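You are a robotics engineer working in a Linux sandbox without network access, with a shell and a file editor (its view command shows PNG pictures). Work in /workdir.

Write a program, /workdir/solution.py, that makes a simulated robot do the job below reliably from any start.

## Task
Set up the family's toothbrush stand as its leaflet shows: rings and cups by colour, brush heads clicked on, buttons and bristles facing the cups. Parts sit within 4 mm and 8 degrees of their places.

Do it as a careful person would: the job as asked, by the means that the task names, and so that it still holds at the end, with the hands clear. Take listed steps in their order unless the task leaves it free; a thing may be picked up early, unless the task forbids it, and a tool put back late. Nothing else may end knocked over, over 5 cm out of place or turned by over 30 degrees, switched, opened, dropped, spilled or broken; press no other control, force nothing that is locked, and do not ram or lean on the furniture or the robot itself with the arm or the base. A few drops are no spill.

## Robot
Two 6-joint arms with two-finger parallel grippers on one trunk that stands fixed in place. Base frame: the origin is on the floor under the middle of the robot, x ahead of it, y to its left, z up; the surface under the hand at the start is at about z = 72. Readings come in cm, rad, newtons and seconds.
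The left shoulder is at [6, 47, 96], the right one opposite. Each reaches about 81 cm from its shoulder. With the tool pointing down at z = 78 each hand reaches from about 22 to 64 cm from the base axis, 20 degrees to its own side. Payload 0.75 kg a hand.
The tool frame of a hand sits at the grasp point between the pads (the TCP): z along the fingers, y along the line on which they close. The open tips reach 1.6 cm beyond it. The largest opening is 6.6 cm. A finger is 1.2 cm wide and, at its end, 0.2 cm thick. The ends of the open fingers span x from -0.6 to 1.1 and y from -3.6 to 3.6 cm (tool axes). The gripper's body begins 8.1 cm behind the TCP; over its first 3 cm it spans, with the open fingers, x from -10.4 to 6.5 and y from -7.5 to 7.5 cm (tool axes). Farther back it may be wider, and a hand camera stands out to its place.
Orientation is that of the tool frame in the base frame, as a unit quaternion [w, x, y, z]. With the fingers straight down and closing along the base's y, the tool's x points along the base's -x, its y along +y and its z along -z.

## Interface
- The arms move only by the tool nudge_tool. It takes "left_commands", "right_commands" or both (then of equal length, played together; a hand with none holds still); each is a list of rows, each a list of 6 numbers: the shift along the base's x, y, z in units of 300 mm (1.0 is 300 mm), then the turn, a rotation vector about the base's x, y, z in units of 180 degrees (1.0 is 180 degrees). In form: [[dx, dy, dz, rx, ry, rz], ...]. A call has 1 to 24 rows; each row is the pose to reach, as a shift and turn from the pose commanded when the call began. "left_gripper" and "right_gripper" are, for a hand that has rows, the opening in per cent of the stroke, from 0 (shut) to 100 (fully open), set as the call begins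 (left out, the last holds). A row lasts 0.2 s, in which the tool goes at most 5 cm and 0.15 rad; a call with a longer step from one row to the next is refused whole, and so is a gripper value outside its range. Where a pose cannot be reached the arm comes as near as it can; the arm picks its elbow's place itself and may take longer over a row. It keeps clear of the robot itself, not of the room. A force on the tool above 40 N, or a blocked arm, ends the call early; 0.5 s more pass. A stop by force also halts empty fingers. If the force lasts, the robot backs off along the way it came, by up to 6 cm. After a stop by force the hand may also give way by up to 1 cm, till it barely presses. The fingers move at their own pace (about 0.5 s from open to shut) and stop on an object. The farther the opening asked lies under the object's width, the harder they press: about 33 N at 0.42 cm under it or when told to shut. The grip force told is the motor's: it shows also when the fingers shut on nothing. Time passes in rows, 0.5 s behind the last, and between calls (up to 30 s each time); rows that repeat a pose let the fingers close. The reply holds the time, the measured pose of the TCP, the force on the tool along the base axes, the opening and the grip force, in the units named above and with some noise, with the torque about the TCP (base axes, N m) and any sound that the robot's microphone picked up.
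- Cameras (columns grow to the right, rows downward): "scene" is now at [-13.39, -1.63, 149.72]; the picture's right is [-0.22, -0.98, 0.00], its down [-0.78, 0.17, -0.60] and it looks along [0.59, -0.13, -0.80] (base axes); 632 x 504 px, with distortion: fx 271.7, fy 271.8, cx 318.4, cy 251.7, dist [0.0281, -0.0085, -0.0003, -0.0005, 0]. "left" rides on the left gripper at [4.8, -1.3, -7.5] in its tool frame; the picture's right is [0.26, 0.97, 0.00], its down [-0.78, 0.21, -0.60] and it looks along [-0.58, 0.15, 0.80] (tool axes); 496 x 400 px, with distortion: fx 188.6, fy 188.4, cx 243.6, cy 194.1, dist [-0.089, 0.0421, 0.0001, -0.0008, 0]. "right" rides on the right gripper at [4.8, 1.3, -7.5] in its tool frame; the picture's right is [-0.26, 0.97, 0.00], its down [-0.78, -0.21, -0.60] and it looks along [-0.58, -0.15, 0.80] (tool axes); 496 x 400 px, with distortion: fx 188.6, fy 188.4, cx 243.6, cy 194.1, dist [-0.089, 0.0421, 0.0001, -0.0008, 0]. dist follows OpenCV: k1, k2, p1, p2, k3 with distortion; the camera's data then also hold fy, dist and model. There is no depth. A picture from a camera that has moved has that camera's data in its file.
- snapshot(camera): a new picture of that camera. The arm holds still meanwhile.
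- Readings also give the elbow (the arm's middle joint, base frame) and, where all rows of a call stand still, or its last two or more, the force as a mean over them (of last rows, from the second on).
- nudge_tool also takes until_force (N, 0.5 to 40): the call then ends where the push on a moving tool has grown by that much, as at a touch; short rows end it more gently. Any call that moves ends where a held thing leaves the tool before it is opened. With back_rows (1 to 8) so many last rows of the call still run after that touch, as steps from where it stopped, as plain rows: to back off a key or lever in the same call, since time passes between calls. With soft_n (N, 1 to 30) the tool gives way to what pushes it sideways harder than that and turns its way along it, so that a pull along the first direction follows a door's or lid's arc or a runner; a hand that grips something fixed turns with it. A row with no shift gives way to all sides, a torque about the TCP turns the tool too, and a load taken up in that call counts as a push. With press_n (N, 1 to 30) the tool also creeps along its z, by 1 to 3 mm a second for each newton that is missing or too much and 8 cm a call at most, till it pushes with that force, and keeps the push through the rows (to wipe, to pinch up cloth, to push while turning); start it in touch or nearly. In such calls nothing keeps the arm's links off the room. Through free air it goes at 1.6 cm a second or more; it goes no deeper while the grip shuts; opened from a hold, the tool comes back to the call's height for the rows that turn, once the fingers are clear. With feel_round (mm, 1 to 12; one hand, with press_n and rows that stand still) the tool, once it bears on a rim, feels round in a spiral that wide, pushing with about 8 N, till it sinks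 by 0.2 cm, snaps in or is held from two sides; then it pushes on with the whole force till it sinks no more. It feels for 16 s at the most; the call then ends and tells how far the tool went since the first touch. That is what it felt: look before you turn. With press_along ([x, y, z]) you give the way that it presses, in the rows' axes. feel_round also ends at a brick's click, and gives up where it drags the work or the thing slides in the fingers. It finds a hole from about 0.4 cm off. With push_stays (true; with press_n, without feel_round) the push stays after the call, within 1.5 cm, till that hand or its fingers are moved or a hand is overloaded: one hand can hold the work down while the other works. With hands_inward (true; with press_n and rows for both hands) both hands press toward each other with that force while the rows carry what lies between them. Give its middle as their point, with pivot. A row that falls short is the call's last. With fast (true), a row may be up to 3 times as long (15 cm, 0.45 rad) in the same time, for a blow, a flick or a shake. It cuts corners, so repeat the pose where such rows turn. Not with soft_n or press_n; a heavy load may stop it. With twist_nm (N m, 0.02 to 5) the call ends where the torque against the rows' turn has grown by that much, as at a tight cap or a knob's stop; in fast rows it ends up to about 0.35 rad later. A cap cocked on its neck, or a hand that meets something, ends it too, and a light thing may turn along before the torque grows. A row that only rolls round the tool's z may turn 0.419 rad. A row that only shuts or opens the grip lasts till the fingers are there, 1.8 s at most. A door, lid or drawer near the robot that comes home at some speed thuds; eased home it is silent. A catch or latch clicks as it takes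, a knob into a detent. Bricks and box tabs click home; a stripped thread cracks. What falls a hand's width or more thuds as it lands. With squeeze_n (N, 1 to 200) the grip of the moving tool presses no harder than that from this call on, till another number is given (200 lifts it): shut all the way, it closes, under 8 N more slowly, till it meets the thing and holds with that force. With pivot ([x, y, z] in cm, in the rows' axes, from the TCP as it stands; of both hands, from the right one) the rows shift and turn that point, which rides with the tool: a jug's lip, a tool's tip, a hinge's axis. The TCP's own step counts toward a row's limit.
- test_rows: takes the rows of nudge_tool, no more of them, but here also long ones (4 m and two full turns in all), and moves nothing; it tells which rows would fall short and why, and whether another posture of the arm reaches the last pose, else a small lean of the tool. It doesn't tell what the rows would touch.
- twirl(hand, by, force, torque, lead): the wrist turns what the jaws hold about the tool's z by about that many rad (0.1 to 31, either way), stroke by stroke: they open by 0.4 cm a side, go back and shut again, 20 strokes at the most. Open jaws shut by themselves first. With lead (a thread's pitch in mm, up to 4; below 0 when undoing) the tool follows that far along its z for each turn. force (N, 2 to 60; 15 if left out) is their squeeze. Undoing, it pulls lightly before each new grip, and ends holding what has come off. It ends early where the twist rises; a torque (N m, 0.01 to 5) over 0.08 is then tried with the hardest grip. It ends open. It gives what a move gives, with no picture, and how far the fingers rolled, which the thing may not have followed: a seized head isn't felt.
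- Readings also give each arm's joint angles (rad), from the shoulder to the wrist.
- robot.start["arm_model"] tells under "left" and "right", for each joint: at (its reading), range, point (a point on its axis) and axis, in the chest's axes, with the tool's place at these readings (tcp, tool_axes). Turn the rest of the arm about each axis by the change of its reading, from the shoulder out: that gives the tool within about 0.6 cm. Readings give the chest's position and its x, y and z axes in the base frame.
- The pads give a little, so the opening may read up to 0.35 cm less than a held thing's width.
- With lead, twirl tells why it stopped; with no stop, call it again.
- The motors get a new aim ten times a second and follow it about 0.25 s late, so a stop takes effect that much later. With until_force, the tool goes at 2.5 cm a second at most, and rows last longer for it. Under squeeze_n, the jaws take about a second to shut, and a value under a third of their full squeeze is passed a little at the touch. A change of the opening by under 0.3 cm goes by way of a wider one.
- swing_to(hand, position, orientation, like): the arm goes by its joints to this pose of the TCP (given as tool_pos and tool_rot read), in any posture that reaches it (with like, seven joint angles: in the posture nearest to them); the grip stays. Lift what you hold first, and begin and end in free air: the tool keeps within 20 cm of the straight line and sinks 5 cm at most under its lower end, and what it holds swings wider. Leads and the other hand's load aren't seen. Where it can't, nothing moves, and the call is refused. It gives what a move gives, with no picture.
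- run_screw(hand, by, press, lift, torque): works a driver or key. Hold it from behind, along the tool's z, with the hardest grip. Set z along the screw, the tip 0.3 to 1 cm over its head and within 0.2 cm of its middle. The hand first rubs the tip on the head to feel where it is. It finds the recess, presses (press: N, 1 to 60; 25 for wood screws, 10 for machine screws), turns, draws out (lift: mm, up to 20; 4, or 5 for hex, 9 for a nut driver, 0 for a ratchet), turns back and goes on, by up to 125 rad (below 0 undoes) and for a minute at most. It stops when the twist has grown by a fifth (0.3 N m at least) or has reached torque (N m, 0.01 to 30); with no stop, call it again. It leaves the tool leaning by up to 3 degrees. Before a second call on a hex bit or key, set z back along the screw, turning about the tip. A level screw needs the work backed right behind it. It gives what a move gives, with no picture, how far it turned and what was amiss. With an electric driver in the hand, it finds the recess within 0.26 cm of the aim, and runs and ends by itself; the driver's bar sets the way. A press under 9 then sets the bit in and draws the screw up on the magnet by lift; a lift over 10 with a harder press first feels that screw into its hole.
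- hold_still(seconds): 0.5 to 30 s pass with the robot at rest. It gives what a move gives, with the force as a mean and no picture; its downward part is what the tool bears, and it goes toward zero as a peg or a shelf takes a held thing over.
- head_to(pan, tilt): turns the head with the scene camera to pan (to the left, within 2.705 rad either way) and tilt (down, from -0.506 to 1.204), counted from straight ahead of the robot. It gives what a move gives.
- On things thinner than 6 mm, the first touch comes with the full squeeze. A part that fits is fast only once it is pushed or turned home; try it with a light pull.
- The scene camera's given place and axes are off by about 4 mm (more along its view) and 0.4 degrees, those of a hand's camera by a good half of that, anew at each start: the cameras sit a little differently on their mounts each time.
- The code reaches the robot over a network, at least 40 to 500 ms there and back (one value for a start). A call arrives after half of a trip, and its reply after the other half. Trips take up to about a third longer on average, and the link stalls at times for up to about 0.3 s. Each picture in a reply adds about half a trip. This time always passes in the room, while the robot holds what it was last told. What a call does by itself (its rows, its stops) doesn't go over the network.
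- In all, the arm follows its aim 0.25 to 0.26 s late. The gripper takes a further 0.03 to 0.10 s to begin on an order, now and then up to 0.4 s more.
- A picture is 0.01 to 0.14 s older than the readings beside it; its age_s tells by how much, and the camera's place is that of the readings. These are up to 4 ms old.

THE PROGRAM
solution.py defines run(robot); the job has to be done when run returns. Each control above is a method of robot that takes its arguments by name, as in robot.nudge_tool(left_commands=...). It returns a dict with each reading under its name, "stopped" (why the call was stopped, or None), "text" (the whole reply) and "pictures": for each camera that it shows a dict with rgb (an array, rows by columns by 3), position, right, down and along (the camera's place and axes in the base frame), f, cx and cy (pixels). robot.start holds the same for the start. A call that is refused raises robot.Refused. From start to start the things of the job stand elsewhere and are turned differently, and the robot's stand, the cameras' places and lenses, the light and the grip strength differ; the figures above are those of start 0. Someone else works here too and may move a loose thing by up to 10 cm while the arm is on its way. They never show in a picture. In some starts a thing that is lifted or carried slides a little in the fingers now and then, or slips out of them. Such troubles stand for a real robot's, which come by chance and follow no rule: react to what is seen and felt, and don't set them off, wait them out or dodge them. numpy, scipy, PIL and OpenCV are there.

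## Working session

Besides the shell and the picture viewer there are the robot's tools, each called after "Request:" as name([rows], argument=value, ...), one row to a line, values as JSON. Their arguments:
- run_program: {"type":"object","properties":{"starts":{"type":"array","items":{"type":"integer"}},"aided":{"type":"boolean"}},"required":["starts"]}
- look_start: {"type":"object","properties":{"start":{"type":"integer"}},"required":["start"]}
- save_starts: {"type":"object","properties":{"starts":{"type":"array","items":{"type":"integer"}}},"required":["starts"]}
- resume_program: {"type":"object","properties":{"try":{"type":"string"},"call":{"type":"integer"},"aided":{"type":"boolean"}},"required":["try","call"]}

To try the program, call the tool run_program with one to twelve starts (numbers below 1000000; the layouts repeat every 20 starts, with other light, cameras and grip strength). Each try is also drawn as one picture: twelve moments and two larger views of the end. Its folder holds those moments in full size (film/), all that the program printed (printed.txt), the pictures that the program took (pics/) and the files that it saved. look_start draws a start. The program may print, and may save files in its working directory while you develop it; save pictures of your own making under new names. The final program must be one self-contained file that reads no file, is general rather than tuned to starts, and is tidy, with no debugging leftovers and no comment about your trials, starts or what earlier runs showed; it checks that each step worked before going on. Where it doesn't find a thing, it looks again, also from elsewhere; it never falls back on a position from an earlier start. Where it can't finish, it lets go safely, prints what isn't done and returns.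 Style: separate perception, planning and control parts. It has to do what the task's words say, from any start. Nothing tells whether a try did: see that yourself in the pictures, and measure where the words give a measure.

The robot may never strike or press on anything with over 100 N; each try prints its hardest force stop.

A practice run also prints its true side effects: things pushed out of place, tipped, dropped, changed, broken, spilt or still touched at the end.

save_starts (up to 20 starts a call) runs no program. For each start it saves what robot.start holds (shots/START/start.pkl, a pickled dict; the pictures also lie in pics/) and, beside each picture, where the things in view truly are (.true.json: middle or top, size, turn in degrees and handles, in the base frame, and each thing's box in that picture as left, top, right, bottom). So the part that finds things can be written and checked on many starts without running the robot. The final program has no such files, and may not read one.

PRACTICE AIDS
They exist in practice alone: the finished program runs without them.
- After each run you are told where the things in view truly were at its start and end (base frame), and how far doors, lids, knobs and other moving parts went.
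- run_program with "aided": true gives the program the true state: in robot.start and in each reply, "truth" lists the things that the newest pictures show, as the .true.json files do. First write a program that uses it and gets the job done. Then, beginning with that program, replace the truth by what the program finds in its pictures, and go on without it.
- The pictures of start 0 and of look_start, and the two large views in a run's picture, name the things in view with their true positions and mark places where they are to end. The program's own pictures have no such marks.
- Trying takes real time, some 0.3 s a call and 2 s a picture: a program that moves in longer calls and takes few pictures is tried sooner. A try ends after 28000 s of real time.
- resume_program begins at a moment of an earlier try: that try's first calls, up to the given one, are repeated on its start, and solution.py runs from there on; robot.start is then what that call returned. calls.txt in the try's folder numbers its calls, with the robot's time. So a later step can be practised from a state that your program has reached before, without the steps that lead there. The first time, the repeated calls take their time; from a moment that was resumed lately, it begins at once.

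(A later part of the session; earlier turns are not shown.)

```bash
cd /workdir && ls && ls src dev runs
```

```text
build.py
dev
mont.py
pics
runs
shots
solution.py
src
start0
tab.py
dev:
ba.py
base.py
cal0.pkl
dbg.py
exp1.py
exp2.py
fit1.py
fit2.py
lib.py
mo.py
rec.py
t1.py
t10.py
t11.py
t12.py
t13.py
t14.py
t15.py
t16.py
t2.py
t3.py
t4.py
t5.py
t6.py
t7.py
t8.py
t9.py

runs:
002_start1
003_start0
004_start0
004_start5
004_start6
004_start8
005_start0
006_start0
006_start5
007_start0
007_start11
007_start14
007_start6
008_start11
008_start14
009_start2
010_start2

src:
a_head.py
b_geometry.py
bb_shapes.py
c_camera.py
d_fit.py
g_control.py
```

```bash
cd /workdir && cat src/a_head.py src/b_geometry.py src/bb_shapes.py
```

```text
"""Sets up the family toothbrush stand: handles, name rings, brush heads, toothpaste, cups.

Lengths are in cm and angles in rad.  A pose is a 4 x 4 matrix in the base frame.
"""
import itertools
from functools import cached_property

import cv2
import numpy as np
from scipy.spatial.transform import Rotation


# ======================================================================================
# Geometry and kinematics
# ======================================================================================

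UP = np.array([0.0, 0.0, 1.0])
SIDES = ("left", "right")
rad = np.radians


def unit(v):
    return v / np.maximum(np.linalg.norm(v, axis=-1, keepdims=True), 1e-12)


def wrap(angle):
    return (angle + np.pi) % (2 * np.pi) - np.pi


def rotation(vector):
    return cv2.Rodrigues(np.asarray(vector, float))[0]


def rotation_vector(matrix):
    return Rotation.from_matrix(matrix).as_rotvec()


def make_pose(position=(0, 0, 0), turn=None):
    pose = np.eye(4)
    pose[:3, 3] = position
    if turn is not None:
        pose[:3, :3] = turn
    return pose


def upright(position, yaw=0.0):
    return make_pose(position, rotation(UP * yaw))


def inverse(pose):
    return make_pose(-pose[:3, :3].T @ pose[:3, 3], pose[:3, :3].T)


def apply(pose, points):
    return np.asarray(points) @ pose[:3, :3].T + pose[:3, 3]


def shifted(pose, shift):
    return make_pose(pose[:3, 3] + shift, pose[:3, :3])


def twist(six):
    return make_pose(six[:3], rotation(six[3:]))


def difference(goal, pose):
    """Shift and turn, in the base's axes, that take pose to goal."""
    return np.r_[goal[:3, 3] - pose[:3, 3], rotation_vector(goal[:3, :3] @ pose[:3, :3].T)]


def between(a, b, share):
    step = difference(b, a) * share
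    return make_pose(a[:3, 3] + step[:3], rotation(step[3:]) @ a[:3, :3])


def yaw_of(pose):
    return np.arctan2(pose[1, 0] - pose[0, 1], pose[0, 0] + pose[1, 1])


def lean_of(pose):
    return np.arccos(np.clip(pose[2, 2], -1, 1))


def hand_turn(heading, tilt):
    """Tool axes with the fingers tilted from straight down toward a compass heading."""
    return rotation(UP * heading) @ rotation([0, -tilt, 0]) @ np.diag([-1.0, 1.0, -1.0])


class Chain:
    """Kinematics of one arm: three joints to a spherical wrist."""

    JOINTS = [0, 1, 3, 4, 5, 6]

    def __init__(self, model, chest):
        self.at = np.array(model["at"])[self.JOINTS]
        self.limits = np.array(model["range"])[self.JOINTS]
        self.points = apply(chest, np.array(model["point"])[self.JOINTS])
        self.axes = unit(np.array(model["axis"])[self.JOINTS]) @ chest[:3, :3].T
        axes = Rotation.from_matrix(np.array(model["tool_axes"]).T).as_matrix()
        self.tool = chest @ make_pose(model["tcp"], axes)
        self.tool, self.points, self.axes = self.frames(np.zeros(6))
        self.at = np.zeros(6)
        self.shoulder = self.points[1]

    def frames(self, q):
        """The tool's pose, and a point on and the direction of each joint's axis."""
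        turn, shift = np.eye(3), np.zeros(3)
        points, axes = np.empty((6, 3)), np.empty((6, 3))
        for i in range(6):
            points[i], axes[i] = turn @ self.points[i] + shift, turn @ self.axes[i]
            step = rotation(axes[i] * (q[i] - self.at[i]))
            turn, shift = step @ turn, step @ (shift - points[i]) + points[i]
        return make_pose(shift, turn) @ self.tool, points, axes

    def forward(self, q):
        return self.frames(q)[0]

    def jacobian(self, q, point):
        _, points, axes = self.frames(q)
        return np.vstack([np.cross(axes, point - points).T, axes.T])

    def solve(self, pose):
        """Joint angles for a tool pose with the elbow up and the wrist bent down, or None."""
        upper, fore = self.points[2] - self.shoulder, self.points[4] - self.points[2]
        a, b = np.linalg.norm(upper), np.linalg.norm(fore)
        wrist = apply(pose @ inverse(self.tool), self.points[4]) - self.shoulder
        span = np.linalg.norm(wrist)
        if not abs(a - b) + 1 < span < a + b - 0.01:
            return None
        heading = np.arctan2(wrist[1], wrist[0])
        bend = np.arccos((span ** 2 - a * a - b * b) / (2 * a * b))
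        upper_pitch = np.arccos(wrist[2] / span) - np.arctan2(b * np.sin(bend), a + b * np.cos(bend))
        lead = np.arctan2(upper[0], upper[2])
        q2, q3 = upper_pitch - lead, bend + lead
        local = (rotation(UP * heading) @ rotation([0, q2 + q3, 0])).T @ pose[:3, :3]
        q = np.array([heading, q2, q3, np.arctan2(local[1, 2], local[0, 2]),
                      np.arccos(np.clip(local[2, 2], -1, 1)), np.arctan2(local[2, 1], -local[2, 0])])
        return q * np.sign(self.axes.sum(axis=1))

    def refine(self, pose, q):
        """The exact joint angles for a pose that lies close to the one of q."""
        for _ in range(8):
            now = self.forward(q)
            error = difference(pose, now)
            if np.abs(error).max() < 1e-5:
                break
            jacobian = self.jacobian(q, now[:3, 3])
            jacobian[3:] *= 20
            error[3:] *= 20
            q = q + np.linalg.solve(jacobian.T @ jacobian + 1e-2 * np.eye(6), jacobian.T @ error)
        return q


# ======================================================================================
# The shapes of the parts and of the gripper
# ======================================================================================

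def circle(centre, radius, count=36):
    """Points of a level circle, and their tangents."""
    angle = (np.arange(count) + 0.5) * 2 * np.pi / count
    spoke = np.c_[np.cos(angle), np.sin(angle), np.zeros(count)]
    return centre + radius * spoke, np.cross(UP, spoke)


def line(a, b, count):
    a, b = np.array(a, float), np.array(b, float)
    share = (np.arange(count)[:, None] + 0.5) / count
    return a + (b - a) * share, np.tile(unit(b - a), (count, 1))


def join(curves):
    return tuple(np.vstack(part) for part in zip(*curves))


class Shape:
    """A stack of oval sections along z, with its foot at the origin and its front toward +x.

    A section is (z, radius) or (z, half depth, half width, forward offset).  rims are the
    circles (z, radius) and seams the straight lines that show as edges besides the outline.
    """

    def __init__(self, kind, sections, rims=(), seams=(), bore=None, step=0.25):
        self.kind, self.bore = kind, bore
        self.sections = np.array([s if len(s) == 4 else (s[0], s[1], s[1], 0) for s in sections], float)
        self.height = self.sections[-1, 0]
        self.radius = (self.sections[:, 1:3].max(axis=1) + np.abs(self.sections[:, 3])).max()
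        self.middle = UP * self.height / 2
        self.extent = np.hypot(self.radius, self.height / 2)
        rows, slopes = [], []
        for low, high in zip(self.sections, self.sections[1:]):
            if high[0] - low[0] > 0.3:
                count = max(3, int((high[0] - low[0]) / step))
                rows += [low + (high - low) * (i + 0.7) / (count + 0.4) for i in range(count)]
                slopes += [(high - low) / (high[0] - low[0])] * count
        self.rows, self.slopes = np.array(rows), np.array(slopes)
        self.creases = join([circle(UP * z, r, int(16 + 14 * r)) for z, r in rims] + [line(*s) for s in seams])
        self.cloud = self.skin(np.linspace(0, self.height, int(self.height / 0.6) + 2), int(4 + 7 * self.radius))

    def section_at(self, z):
        return [np.interp(z, self.sections[:, 0], self.sections[:, i]) for i in (1, 2, 3)]

    def skin(self, heights, count):
        angle = np.arange(count) * 2 * np.pi / count
        depth, width, offset = (v[:, None] for v in self.section_at(np.asarray(heights)))
        x, y = offset + depth * np.cos(angle), width * np.sin(angle)
        return np.stack([x, y, np.asarray(heights)[:, None] + 0 * x], -1).reshape(-1, 3)

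    def distance(self, points):
        """About how far points lie outside the shape, taken as filled."""
        z = points[..., 2]
        best = np.inf
        for level in (z, z - 0.8):
            level = np.clip(level, 0, self.height)
            depth, width, offset = self.section_at(level)
            x, y = points[..., 0] - offset, points[..., 1]
            side = np.hypot(x, y) * (1 - 1 / np.maximum(np.hypot(x / depth, y / width), 1e-6))
            side = np.where(side > 0, np.minimum(side, np.hypot(x, np.maximum(np.abs(y) - width, 0))), side)
            gap = np.abs(z - level)
            best = np.minimum(best, np.where(gap > 0, np.hypot(np.maximum(side, 0), gap), side))
        return best

    def contains(self, points, skin=0.04):
        z = points[..., 2]
        depth, width, offset = self.section_at(z)
        x, y = points[..., 0] - offset, points[..., 1]
        solid = (z > skin) & (z < self.height - skin) & (np.hypot(x / (depth - skin), y / (width - skin)) < 1)
        if self.bore:
            solid &= np.hypot(x, y) > np.interp(z, *zip(*self.bore)) + skin * (z > self.bore[0][0])
        return solid

    def hides(self, points, eye):
        """Which of the points the shape hides from the eye; both in the shape's frame."""
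        way = unit(eye - points)
        reach = 2 * self.extent * np.linspace(0.1, 1, 40) ** 2
        if np.linalg.norm(points - self.middle, axis=1).max() > self.extent + 0.5:
            level = np.maximum((way[:, :2] ** 2).sum(axis=1), 1e-6)
            nearest = np.clip(-(points[:, :2] * way[:, :2]).sum(axis=1) / level, 0, None)
            reach = nearest[:, None] + np.linspace(-1, 1, 15) * self.radius / np.sqrt(level)[:, None]
            reach = np.clip(reach, 0.15, np.linalg.norm(eye - points, axis=1)[:, None])
        return self.contains(points[:, None] + way[:, None] * np.atleast_2d(reach)[..., None]).any(axis=1)

    def outline(self, eye):
        """Where the sight lines from the eye graze the shape: points and tangents."""
        z, depth, width, offset = self.rows.T
        _, d_depth, d_width, d_offset = self.slopes.T
        angle = np.linspace(0, 2 * np.pi, 49)[:, None]
        cos, sin, rise = np.cos(angle), np.sin(angle), eye[2] - z
        facing = (width * cos * (eye[0] - offset - depth * cos - (d_offset + d_depth * cos) * rise)
                  + depth * sin * (eye[1] - width * sin - d_width * sin * rise))
        k, i = np.nonzero(facing[:-1] * facing[1:] < 0)
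        at = (k + facing[k, i] / (facing[k, i] - facing[k + 1, i])) * 2 * np.pi / 48
        cos, sin = np.cos(at), np.sin(at)
        points = np.c_[offset[i] + depth[i] * cos, width[i] * sin, z[i]]
        return points, unit(np.c_[d_offset[i] + d_depth[i] * cos, d_width[i] * sin, np.ones(len(i))])

    def edges(self, eye):
        points, tangents = join([self.outline(eye), self.creases])
        seen = ~self.hides(points, eye)
        return points[seen], tangents[seen]


SHOULDER, NECK_TOP, BUTTON = 11.7, 12.65, np.array([1.3, 0.0, 8.3])
HANDLE = Shape("handle", [(0, 1.27), (8, 1.27), (10.4, 1.22), (SHOULDER - 0.1, 1.15), (SHOULDER, 1.1), (SHOULDER + 0.01, 0.66),
                          (NECK_TOP - 0.1, 0.66), (NECK_TOP, 0.56), (NECK_TOP + 0.01, 0.18), (14.4, 0.18)],
               rims=[(0.03, 1.26), (SHOULDER - 0.05, 1.14), (SHOULDER + 0.02, 0.66), (NECK_TOP - 0.05, 0.63)])
RING = Shape("ring", [(0, 1.16), (0.9, 1.16)], rims=[(0.02, 1.15), (0.88, 1.15), (0.8, 0.72)],
             bore=[(0, 0.72), (0.8, 0.72), (0.9, 0.82)], step=0.2)
HEAD = Shape("head", [(0, 0.69), (1.85, 0.69), (3, 0.54), (4.1, 0.33), (5.3, 0.29), (5.5, 0.8, 0.5, 0.5), (5.75, 0.85, 0.56, 0.5),
                      (7.2, 0.85, 0.56, 0.5), (7.45, 0.8, 0.4, 0.5), (7.6, 0.25, 0.25, 0)], rims=[(0.02, 0.68)], step=0.2)
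CAP = 2.2
TUBE = Shape("tube", [(0, 1.5), (CAP, 1.5), (4, 1.42, 1.56, 0), (8, 0.92, 1.9, 0), (12.7, 0.1, 2.25, 0)],
             rims=[(0.02, 1.49), (CAP, 1.5)], seams=[((0, -2.1, 12.7), (0, 2.1, 12.7), 16)], step=0.35)
CUP = Shape("cup", [(0, 2.25), (7.8, 2.9)], rims=[(0.02, 2.24), (7.77, 2.9), (7.8, 2.72)],
            bore=[(0.3, -1), (0.31, 2.1), (7.8, 2.72)], step=0.3)

FINGER = [[(x, y, 1.55) for x in (-0.12, 0.87) for y in (0, 0.15)]
          + [(1.45, 0, -1.2), (-0.65, 0, -1.2), (2.05, 0.35, -4.1), (1.95, 2.35, -3.9), (-1.6, 0.5, -6.1), (-1.6, 2.5, -6.1)],
          [(x, y, z) for x, z in ((2, -4), (2.5, -4.5), (2.7, -5.1), (2.5, -5.7), (2, -6.1), (-1, -6)) for y in (0.45, 2.5)],
          [(x, y, z) for x in (-1.5, 2) for y in (0.6, 2.65) for z in (-6, -8.5)]]


def finger_pieces(opening):
    """The corners of the convex pieces of both fingers, in the tool frame."""
    return [(np.array(piece) + [0, opening / 2, 0]) * [1, side, 1] for piece in FINGER for side in (-1, 1)]
```

```bash
cd /workdir && cat src/c_camera.py src/d_fit.py src/g_control.py
```

```text
# ======================================================================================
# Perception: cameras and their calibration
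# ======================================================================================

def given_pose(picture):
    axes = np.array([picture["right"], picture["down"], picture["along"]], float).T
    return make_pose(picture["position"], Rotation.from_matrix(axes).as_matrix())


class Eye:
    """A camera and the errors of its given pose: its seat and, on an arm, the joints' zeros."""

    def __init__(self, picture, chain=None, tool=None):
        self.chain = chain
        self.mount = inverse(tool) @ given_pose(picture) if chain else None
        self.errors = np.zeros(12 if chain else 6)
        self.spread = np.array([0.15] * 3 + [0.004] * 3 + [0.04] * 6 if chain else [0.4] * 3 + [0.007] * 3)

    @property
    def zeros(self):
        return self.errors[6:]

    @property
    def seat(self):
        """The camera's true pose in the tool frame."""
        return self.mount @ twist(self.errors[:6])


class View:
    """One picture, with its lens model and its corrected pose."""

    def __init__(self, picture, eye, joints=None, opening=None):
        self.rgb = np.ascontiguousarray(picture["rgb"], np.uint8)
        self.eye, self.opening, self.given = eye, opening, given_pose(picture)
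        self.focal = picture["f"]
        self.matrix = np.array([[picture["f"], 0, picture["cx"]],
                                [0, picture.get("fy", picture["f"]), picture["cy"]], [0, 0, 1.0]])
        self.distortion = np.array(picture.get("dist", np.zeros(5)), float)
        self.joints = eye.chain.refine(self.given @ inverse(eye.mount), joints) if eye.chain else None
        self.features = None
        self.doubt = 0.03 if eye.chain else 0.15
        self.update()

    def update(self):
        eye = self.eye
        if eye.chain:
            self.tool = eye.chain.forward(self.joints + eye.zeros)
            self.pose = self.tool @ eye.seat
        else:
            self.pose = self.given @ twist(eye.errors)
        self.position = self.pose[:3, 3]

    def sensitivity(self):
        """How the camera shifts and turns with each of its eye's errors."""
        seat = np.kron(np.eye(2), self.pose[:3, :3])
        if not self.eye.chain:
            return seat
        return np.hstack([seat, self.eye.chain.jacobian(self.joints + self.eye.zeros, self.position)])

    def project(self, points):
        """Pixels of points; those behind or far beside the camera land outside the picture."""
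        local = (np.asarray(points) - self.position) @ self.pose[:3, :3]
        depth = np.maximum(local[..., 2], 1e-3)
        x, y = np.clip(local[..., 0] / depth, -3, 3), np.clip(local[..., 1] / depth, -3, 3)
        k1, k2, p1, p2, k3 = self.distortion
        r2 = x * x + y * y
        near = np.minimum(r2, 3.5)
        gain = 1 + near * (k1 + near * (k2 + near * k3))
        u = x * gain + 2 * p1 * x * y + p2 * (r2 + 2 * x * x)
        v = y * gain + p1 * (r2 + 2 * y * y) + 2 * p2 * x * y
        return np.stack([self.matrix[0, 0] * u + self.matrix[0, 2], self.matrix[1, 1] * v + self.matrix[1, 2]], -1)

    def local_rays(self, pixels):
        pixels = np.asarray(pixels, float).reshape(-1, 1, 2)
        flat = cv2.undistortPointsIter(pixels, self.matrix, self.distortion, None, None, (3, 25, 1e-8))
        return unit(np.c_[flat.reshape(-1, 2), np.ones(len(pixels))])

    def rays(self, pixels):
        return self.local_rays(pixels) @ self.pose[:3, :3].T

    def on_level(self, pixels, z):
        rays = self.rays(pixels)
        return self.position + rays * ((z - self.position[2]) / np.minimum(rays[:, 2:], -1e-3))

    def shows(self, pixels):
        """Which pixels lie in the picture and clear of the camera's own fingers."""
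        height, width = self.rgb.shape[:2]
        u, v = np.rint(pixels[..., 0]).astype(int), np.rint(pixels[..., 1]).astype(int)
        inside = (u >= 2) & (v >= 2) & (u < width - 2) & (v < height - 2)
        return inside & ~self.blocked[np.clip(v, 0, height - 1), np.clip(u, 0, width - 1)]

    @cached_property
    def blocked(self):
        mask = np.zeros(self.rgb.shape[:2], np.uint8)
        if self.eye.chain:
            for corners in finger_pieces(self.opening):
                wires = [np.linspace(a, b, 8) for a, b in itertools.combinations(corners, 2)]
                local = apply(inverse(self.eye.seat), np.vstack(wires))
                local = local[local[:, 2] > 0.3 * np.linalg.norm(local, axis=1)]
                if len(local) > 2:
                    hull = cv2.convexHull((local[:, :2] / local[:, 2:]).astype(np.float32))[:, 0]
                    rim = np.linspace(hull, np.roll(hull, -1, axis=0), 6, axis=1).reshape(-1, 2)
                    pixels = self.project(apply(self.pose, np.c_[rim, np.ones(len(rim))]))
                    cv2.fillPoly(mask, [np.rint(pixels).astype(np.int32)], 1)
        return cv2.dilate(mask, np.ones((5, 5))) > 0

    @cached_property
    def gradients(self):
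        smooth = cv2.GaussianBlur(self.rgb.astype(np.float32), (0, 0), 0.5)
        return [cv2.Scharr(smooth, cv2.CV_32F, dx, 1 - dx, scale=1 / 32) for dx in (1, 0)]


class Calibration:
    """Finds the eyes' errors from features that several pictures share."""

    def __init__(self, eyes):
        self.eyes = list(eyes)
        self.views, self.pairs = [], []
        self.sift = cv2.SIFT_create(nfeatures=900, contrastThreshold=0.012)

    def add(self, view, partners=None):
        gray = cv2.cvtColor(view.rgb, cv2.COLOR_RGB2GRAY)
        mask = cv2.erode((~view.blocked).astype(np.uint8), np.ones((9, 9))) if view.eye.chain else None
        keys, words = self.sift.detectAndCompute(gray, mask)
        if words is None or len(keys) < 10:
            return
        rays = view.local_rays(np.array([k.pt for k in keys]) - 0.25)
        noise = np.maximum(1.0, np.array([k.size for k in keys]) / 4) * 0.3 / view.focal * np.sqrt(rays[:, 2] ** 3)
        view.features = rays, np.sqrt(words / words.sum(axis=1, keepdims=True)), noise
        alike = sorted(self.views, key=lambda v: -v.pose[:3, 2] @ view.pose[:3, 2]
                       + np.linalg.norm(v.position - view.position) / 60)
        for other in alike[:partners]:
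            if np.linalg.norm(other.position - view.position) > 2.5:
                self.match(view, other)
        self.views.append(view)

    def match(self, a, b):
        likeness = a.features[1] @ b.features[1].T
        rows, best = np.arange(len(likeness)), likeness.argmax(axis=1)
        mutual = likeness.argmax(axis=0)[best] == rows
        first = 1.0001 - likeness[rows, best]
        likeness[rows, best] = 0
        good = mutual & (first < 0.6 * (1.0001 - likeness.max(axis=1)))
        i, j = rows[good], best[good]
        if len(i) >= 12:
            self.pairs.append((a, b, a.features[0][i], b.features[0][j], np.hypot(a.features[2][i], b.features[2][j])))

    def solve(self, slack=60.0):
        """Makes matched rays meet; slack is the first tolerance, in units of the features' noise."""
        ends = np.cumsum([len(e.errors) for e in self.eyes])
        part = {e: slice(end - len(e.errors), end) for e, end in zip(self.eyes, ends)}
        prior = np.concatenate([e.spread for e in self.eyes]) ** -2.0
        for step in range(int(np.log(slack) / np.log(1.3)) + 6):
            scale = max(1.5, slack / 1.3 ** step)
            errors = np.concatenate([e.errors for e in self.eyes])
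            hessian, gradient, agreeing = np.diag(prior), prior * errors, dict.fromkeys(self.eyes, 0)
            moves = {v: v.sensitivity() for v in self.views}
            for a, b, rays_a, rays_b, noise in self.pairs:
                ra, rb, base = rays_a @ a.pose[:3, :3].T, rays_b @ b.pose[:3, :3].T, b.position - a.position
                normal_a, normal_b, cross = np.cross(base, ra), np.cross(rb, base), np.cross(ra, rb)
                norm = np.sqrt((normal_a ** 2 + normal_b ** 2).sum(axis=1) / 2 + 0.01 * base @ base) * noise
                miss = cross @ base / norm
                rows = np.zeros((len(miss), len(errors)))
                along = cross - np.outer(cross @ base, base) / (base @ base)
                rows[:, part[a.eye]] += np.c_[-along, np.cross(ra, normal_b)] @ moves[a]
                rows[:, part[b.eye]] += np.c_[along, np.cross(rb, normal_a)] @ moves[b]
                rows /= norm[:, None]
                weight = 0.3 / (1 + (miss / scale) ** 2) ** 2 / max(1.0, scale / 4) ** 2
                hessian += rows.T @ (rows * weight[:, None])
                gradient += rows.T @ (miss * weight)
                for eye in {a.eye, b.eye}:
                    agreeing[eye] += int((np.abs(miss) < 2).sum())
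            errors -= np.linalg.solve(hessian, gradient)
            for eye in self.eyes:
                eye.errors = errors[part[eye]].copy()
            for view in self.views:
                view.update()
        return agreeing


# ======================================================================================
# Perception: fitting a shape's edges to pictures
# ======================================================================================

def sample(image, pixels, method=cv2.INTER_LINEAR):
    grid = np.asarray(pixels, np.float32)
    flat = grid.reshape(-1, 2)
    padded = np.resize(flat, (-(-len(flat) // 512) * 512 or 512, 2)).reshape(-1, 512, 2)
    values = cv2.remap(image, padded, None, method, borderMode=cv2.BORDER_REPLICATE)
    return values.reshape(padded.size // 2, -1)[:len(flat)].reshape(grid.shape[:-1] + image.shape[2:])


def freedom(shift, turn, axes=np.eye(3)):
    """The expected shifts and turns along and about three axes, as columns of six numbers."""
    columns = np.kron(np.eye(2), axes) * np.r_[np.broadcast_to(shift, 3), np.broadcast_to(turn, 3)]
    return columns[:, np.abs(columns).sum(axis=0) > 0]


class Traces:
    """The picture edges found across each edge point of a shape, in one view."""

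    STEP = 0.5

    def __init__(self, view, shape, pose, pivot, columns, reach, screens):
        points, tangents = shape.edges(apply(inverse(pose), view.position))
        points, tangents = apply(pose, points), tangents @ pose[:3, :3].T
        pixels = view.project(points)
        seen = view.shows(pixels)
        for screen in screens:
            if seen.any():
                seen[seen] = ~screen.hides(points[seen], view.position)
        points, tangents, self.pixels = points[seen], tangents[seen], pixels[seen]
        self.count, self.points = len(points), points
        if self.count < 6:
            return
        along = unit(view.project(points + 0.01 * tangents) - self.pixels)
        self.normals = along[:, ::-1] * [1, -1]
        slope = np.stack([((view.project(points + 0.01 * axis) - self.pixels) * self.normals).sum(axis=1) / 0.01
                          for axis in np.eye(3)], -1)
        spoke = points - pose[:3, 3]
        spoke -= 0.9 * np.outer(spoke @ pose[:3, 2] - getattr(shape, "height", 0) / 2, pose[:3, 2])
        outward = np.sign((slope * spoke).sum(axis=1))
        self.rows = np.c_[slope, np.cross(points - pivot, slope)] @ columns
        self.nuisance = np.c_[slope * view.doubt, outward * 0.2]
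        reach = np.clip(reach * np.median(np.linalg.norm(self.rows, axis=1)), 2, 40)
        self.offsets = np.arange(-int(reach / self.STEP) - 1, int(reach / self.STEP) + 2) * self.STEP
        spots = self.pixels[:, None] + self.normals[:, None] * self.offsets[:, None]
        gx, gy = (sample(g, spots, cv2.INTER_CUBIC) for g in view.gradients)
        across = np.linalg.norm(gx * self.normals[:, :1, None] + gy * self.normals[:, 1:, None], axis=2)
        slant = np.linalg.norm(gx * along[:, :1, None] + gy * along[:, 1:, None], axis=2)
        left, mid, right = across[:, :-2], across[:, 1:-1], across[:, 2:]
        peak = (mid >= left) & (mid > right) & view.shows(spots[:, 1:-1])
        clean = np.maximum(mid - 1.2 * slant[:, 1:-1] - 1.5, 0) * peak
        self.strength = clean / (clean + 5)
        self.places = self.offsets[1:-1] + self.STEP * (right - left) / np.maximum(2 * (2 * mid - left - right), 1e-6) * peak

    def table(self, width):
        """For each point and each offset, how well a picture edge lies there."""
        table = self.strength.copy()
        for k in range(1, min(int(2.5 * width / self.STEP) + 1, table.shape[1])):
            fall = np.exp(-0.5 * (k * self.STEP / width) ** 2)
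            table[:, k:] = np.maximum(table[:, k:], self.strength[:, :-k] * fall)
            table[:, :-k] = np.maximum(table[:, :-k], self.strength[:, k:] * fall)
        return np.pad(table, ((0, 0), (1, 1)))

    def score(self, table, trials):
        index = np.clip(np.rint((trials @ self.rows.T - self.offsets[0]) / self.STEP), 0, table.shape[1] - 1)
        return table[np.arange(self.count), index.astype(int)].sum(axis=1)

    def nearest(self, expected, width):
        """The edge that best answers each point: its offset and its weight."""
        merit = self.strength * np.exp(-0.5 * ((self.places - expected[:, None]) / width) ** 2)
        best = (np.arange(self.count), merit.argmax(axis=1))
        return self.places[best], merit[best]


class Fit:
    """Moves a shape, within its freedom, till its edges lie on those in the views."""

    def __init__(self, shape, pose, views, columns, pivot=None, screens=(), search=True):
        self.pose, self.support, self.count = pose, 0.0, 0
        self.spread = np.linalg.norm(columns[:3], axis=1).max()
        pivot = apply(pose, shape.middle) if pivot is None else np.asarray(pivot)
        value = np.zeros(columns.shape[1])
        for reach in ((2.5, 0.6) if search else ()) + (0, 0, 0):
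            traces = [Traces(v, shape, self.pose, pivot + columns[:3] @ value, columns, reach, screens) for v in views]
            self.traces = [t for t in traces if t.count >= 6]
            if not self.traces:
                self.pose, self.support, self.count = pose, 0.0, 0
                return
            value = value + (self.search(value, reach / 2.5) if reach else self.settle(value))
            move = columns @ value
            self.pose = make_pose(pivot + move[:3], rotation(move[3:])) @ make_pose(-pivot) @ pose
        self.value = value
        self.covariance = columns @ np.linalg.inv(self.hessian) @ columns.T
        self.spread = np.sqrt(np.linalg.eigvalsh(self.covariance[:3, :3])[-1])

    def search(self, value, size):
        """Random trials round the best few so far, in ever closer rounds."""
        chance = np.random.default_rng(0)
        best = np.zeros((1, len(value)))
        scale = np.median(np.concatenate([np.linalg.norm(t.rows, axis=1) for t in self.traces]))
        sway = np.sqrt(np.mean(np.vstack([t.rows for t in self.traces]) ** 2, axis=0))
        for share in (1.2, 0.4, 0.2, 0.1, 0.05):
            width = float(np.clip(0.2 * share * size * scale, 0.6, 2.0))
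            steps = np.minimum(size, share * size * scale / np.maximum(sway, 1e-6)) if share < 1 else share * size
            trials = np.repeat(best, 500 // len(best) * (3 if share > 1 else 1), axis=0)
            trials = np.vstack([best, trials + chance.normal(size=trials.shape) * steps])
            merit = sum(t.score(t.table(width), trials) for t in self.traces) / sum(t.count for t in self.traces)
            merit -= 0.008 * ((trials + value) ** 2).sum(axis=1)
            best = trials[np.argsort(-merit)[:12]]
        return best[0]

    def settle(self, value):
        """Weighted least squares; each view may be off as a whole by its doubt."""
        step, slips = np.zeros(len(value)), [np.zeros(4) for _ in self.traces]
        for width in (1.3, 0.9, 0.7):
            hessian, gradient, parts, self.merits = np.eye(len(value)), -value.copy(), [], []
            for trace, slip in zip(self.traces, slips):
                place, weight = trace.nearest(trace.rows @ step + trace.nuisance @ slip, width)
                self.merits.append(weight)
                weight = weight / 0.6 ** 2
                own = np.linalg.inv(np.eye(4) + trace.nuisance.T @ (trace.nuisance * weight[:, None]))
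                shared = trace.rows.T @ (trace.nuisance * weight[:, None])
                pull = trace.nuisance.T @ (place * weight)
                hessian += trace.rows.T @ (trace.rows * weight[:, None]) - shared @ own @ shared.T
                gradient += trace.rows.T @ (place * weight) - shared @ own @ pull
                parts.append((own, shared, pull))
            step = np.linalg.solve(hessian, gradient)
            slips = [own @ (pull - shared.T @ step) for own, shared, pull in parts]
        self.hessian, self.count = hessian, sum(t.count for t in self.traces)
        self.support = float(np.concatenate(self.merits).mean())
        return step


# ======================================================================================
# Control
# ======================================================================================

class Trouble(Exception):
    """A step did not go as planned; what is known has to be checked again."""


class Arm:
    """Drives one arm along joint paths, making up for its sag and for the play of its sticking joints."""

    STROKE = 6.6

    def __init__(self, side, start):
        self.side = side
        self.chain = Chain(start["arm_model"][side], make_pose(start["chest position"], np.transpose(start["chest axes"])))
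        model_tool = self.chain.forward(np.array(start["arm_model"][side]["at"])[Chain.JOINTS])
        self.eye = Eye(start["pictures"][side], self.chain, model_tool)
        self.read(start)
        self.aim = self.reading.copy()
        self.sag, self.play = np.zeros(6), np.array([5, 13, 10, 3, 2, 3]) / 1000
        self.doubts = np.array([np.diag([0.01, 0.25 * p]) ** 2 for p in self.play])

    def read(self, reply):
        q = np.array(reply[self.side + "_joint angles"])[Chain.JOINTS]
        self.reading = self.chain.refine(make_pose(reply[self.side + "_tool_pos"], self.chain.forward(q)[:3, :3]), q)
        self.opening = reply[self.side + "_opening"]
        self.force = np.array(reply[self.side + "_contact_force"])

    @property
    def joints(self):
        return self.reading + self.eye.zeros

    @property
    def tool(self):
        return self.chain.forward(self.joints)

    def aims(self, path, rests=2):
        """The joint aims that lead along a path and end in the middle of each joint's play."""
        path = np.array(path)
        steps = np.diff(np.vstack([self.joints, path]), axis=0)
        way, aims = np.zeros(6), []
        for q, step in zip(path - self.eye.zeros, steps):
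            way = np.where(np.abs(step) > 3e-4, np.sign(step), way)
            aims.append(q + self.sag + way * self.play)
        self.way, self.travel = way, np.abs(steps.sum(axis=0))
        return aims + [aims[-1]] * rests + [aims[-1] - way * self.play]

    def learn(self, goal):
        """Shares what a free move fell short between each joint's sag and its play."""
        for j, miss in enumerate(goal - self.joints):
            self.doubts[j] += np.diag([0.02 * self.travel.max() + 2e-4, 0.002 * self.travel.max() + 1e-4]) ** 2
            if self.way[j]:
                row = np.array([1.0, self.way[j]])
                gain = self.doubts[j] @ row / (row @ self.doubts[j] @ row + 7e-4 ** 2)
                self.sag[j] += gain[0] * miss
                self.play[j] = np.clip(self.play[j] + gain[1] * miss, 0, 0.025)
                self.doubts[j] -= np.outer(gain, row @ self.doubts[j])
```

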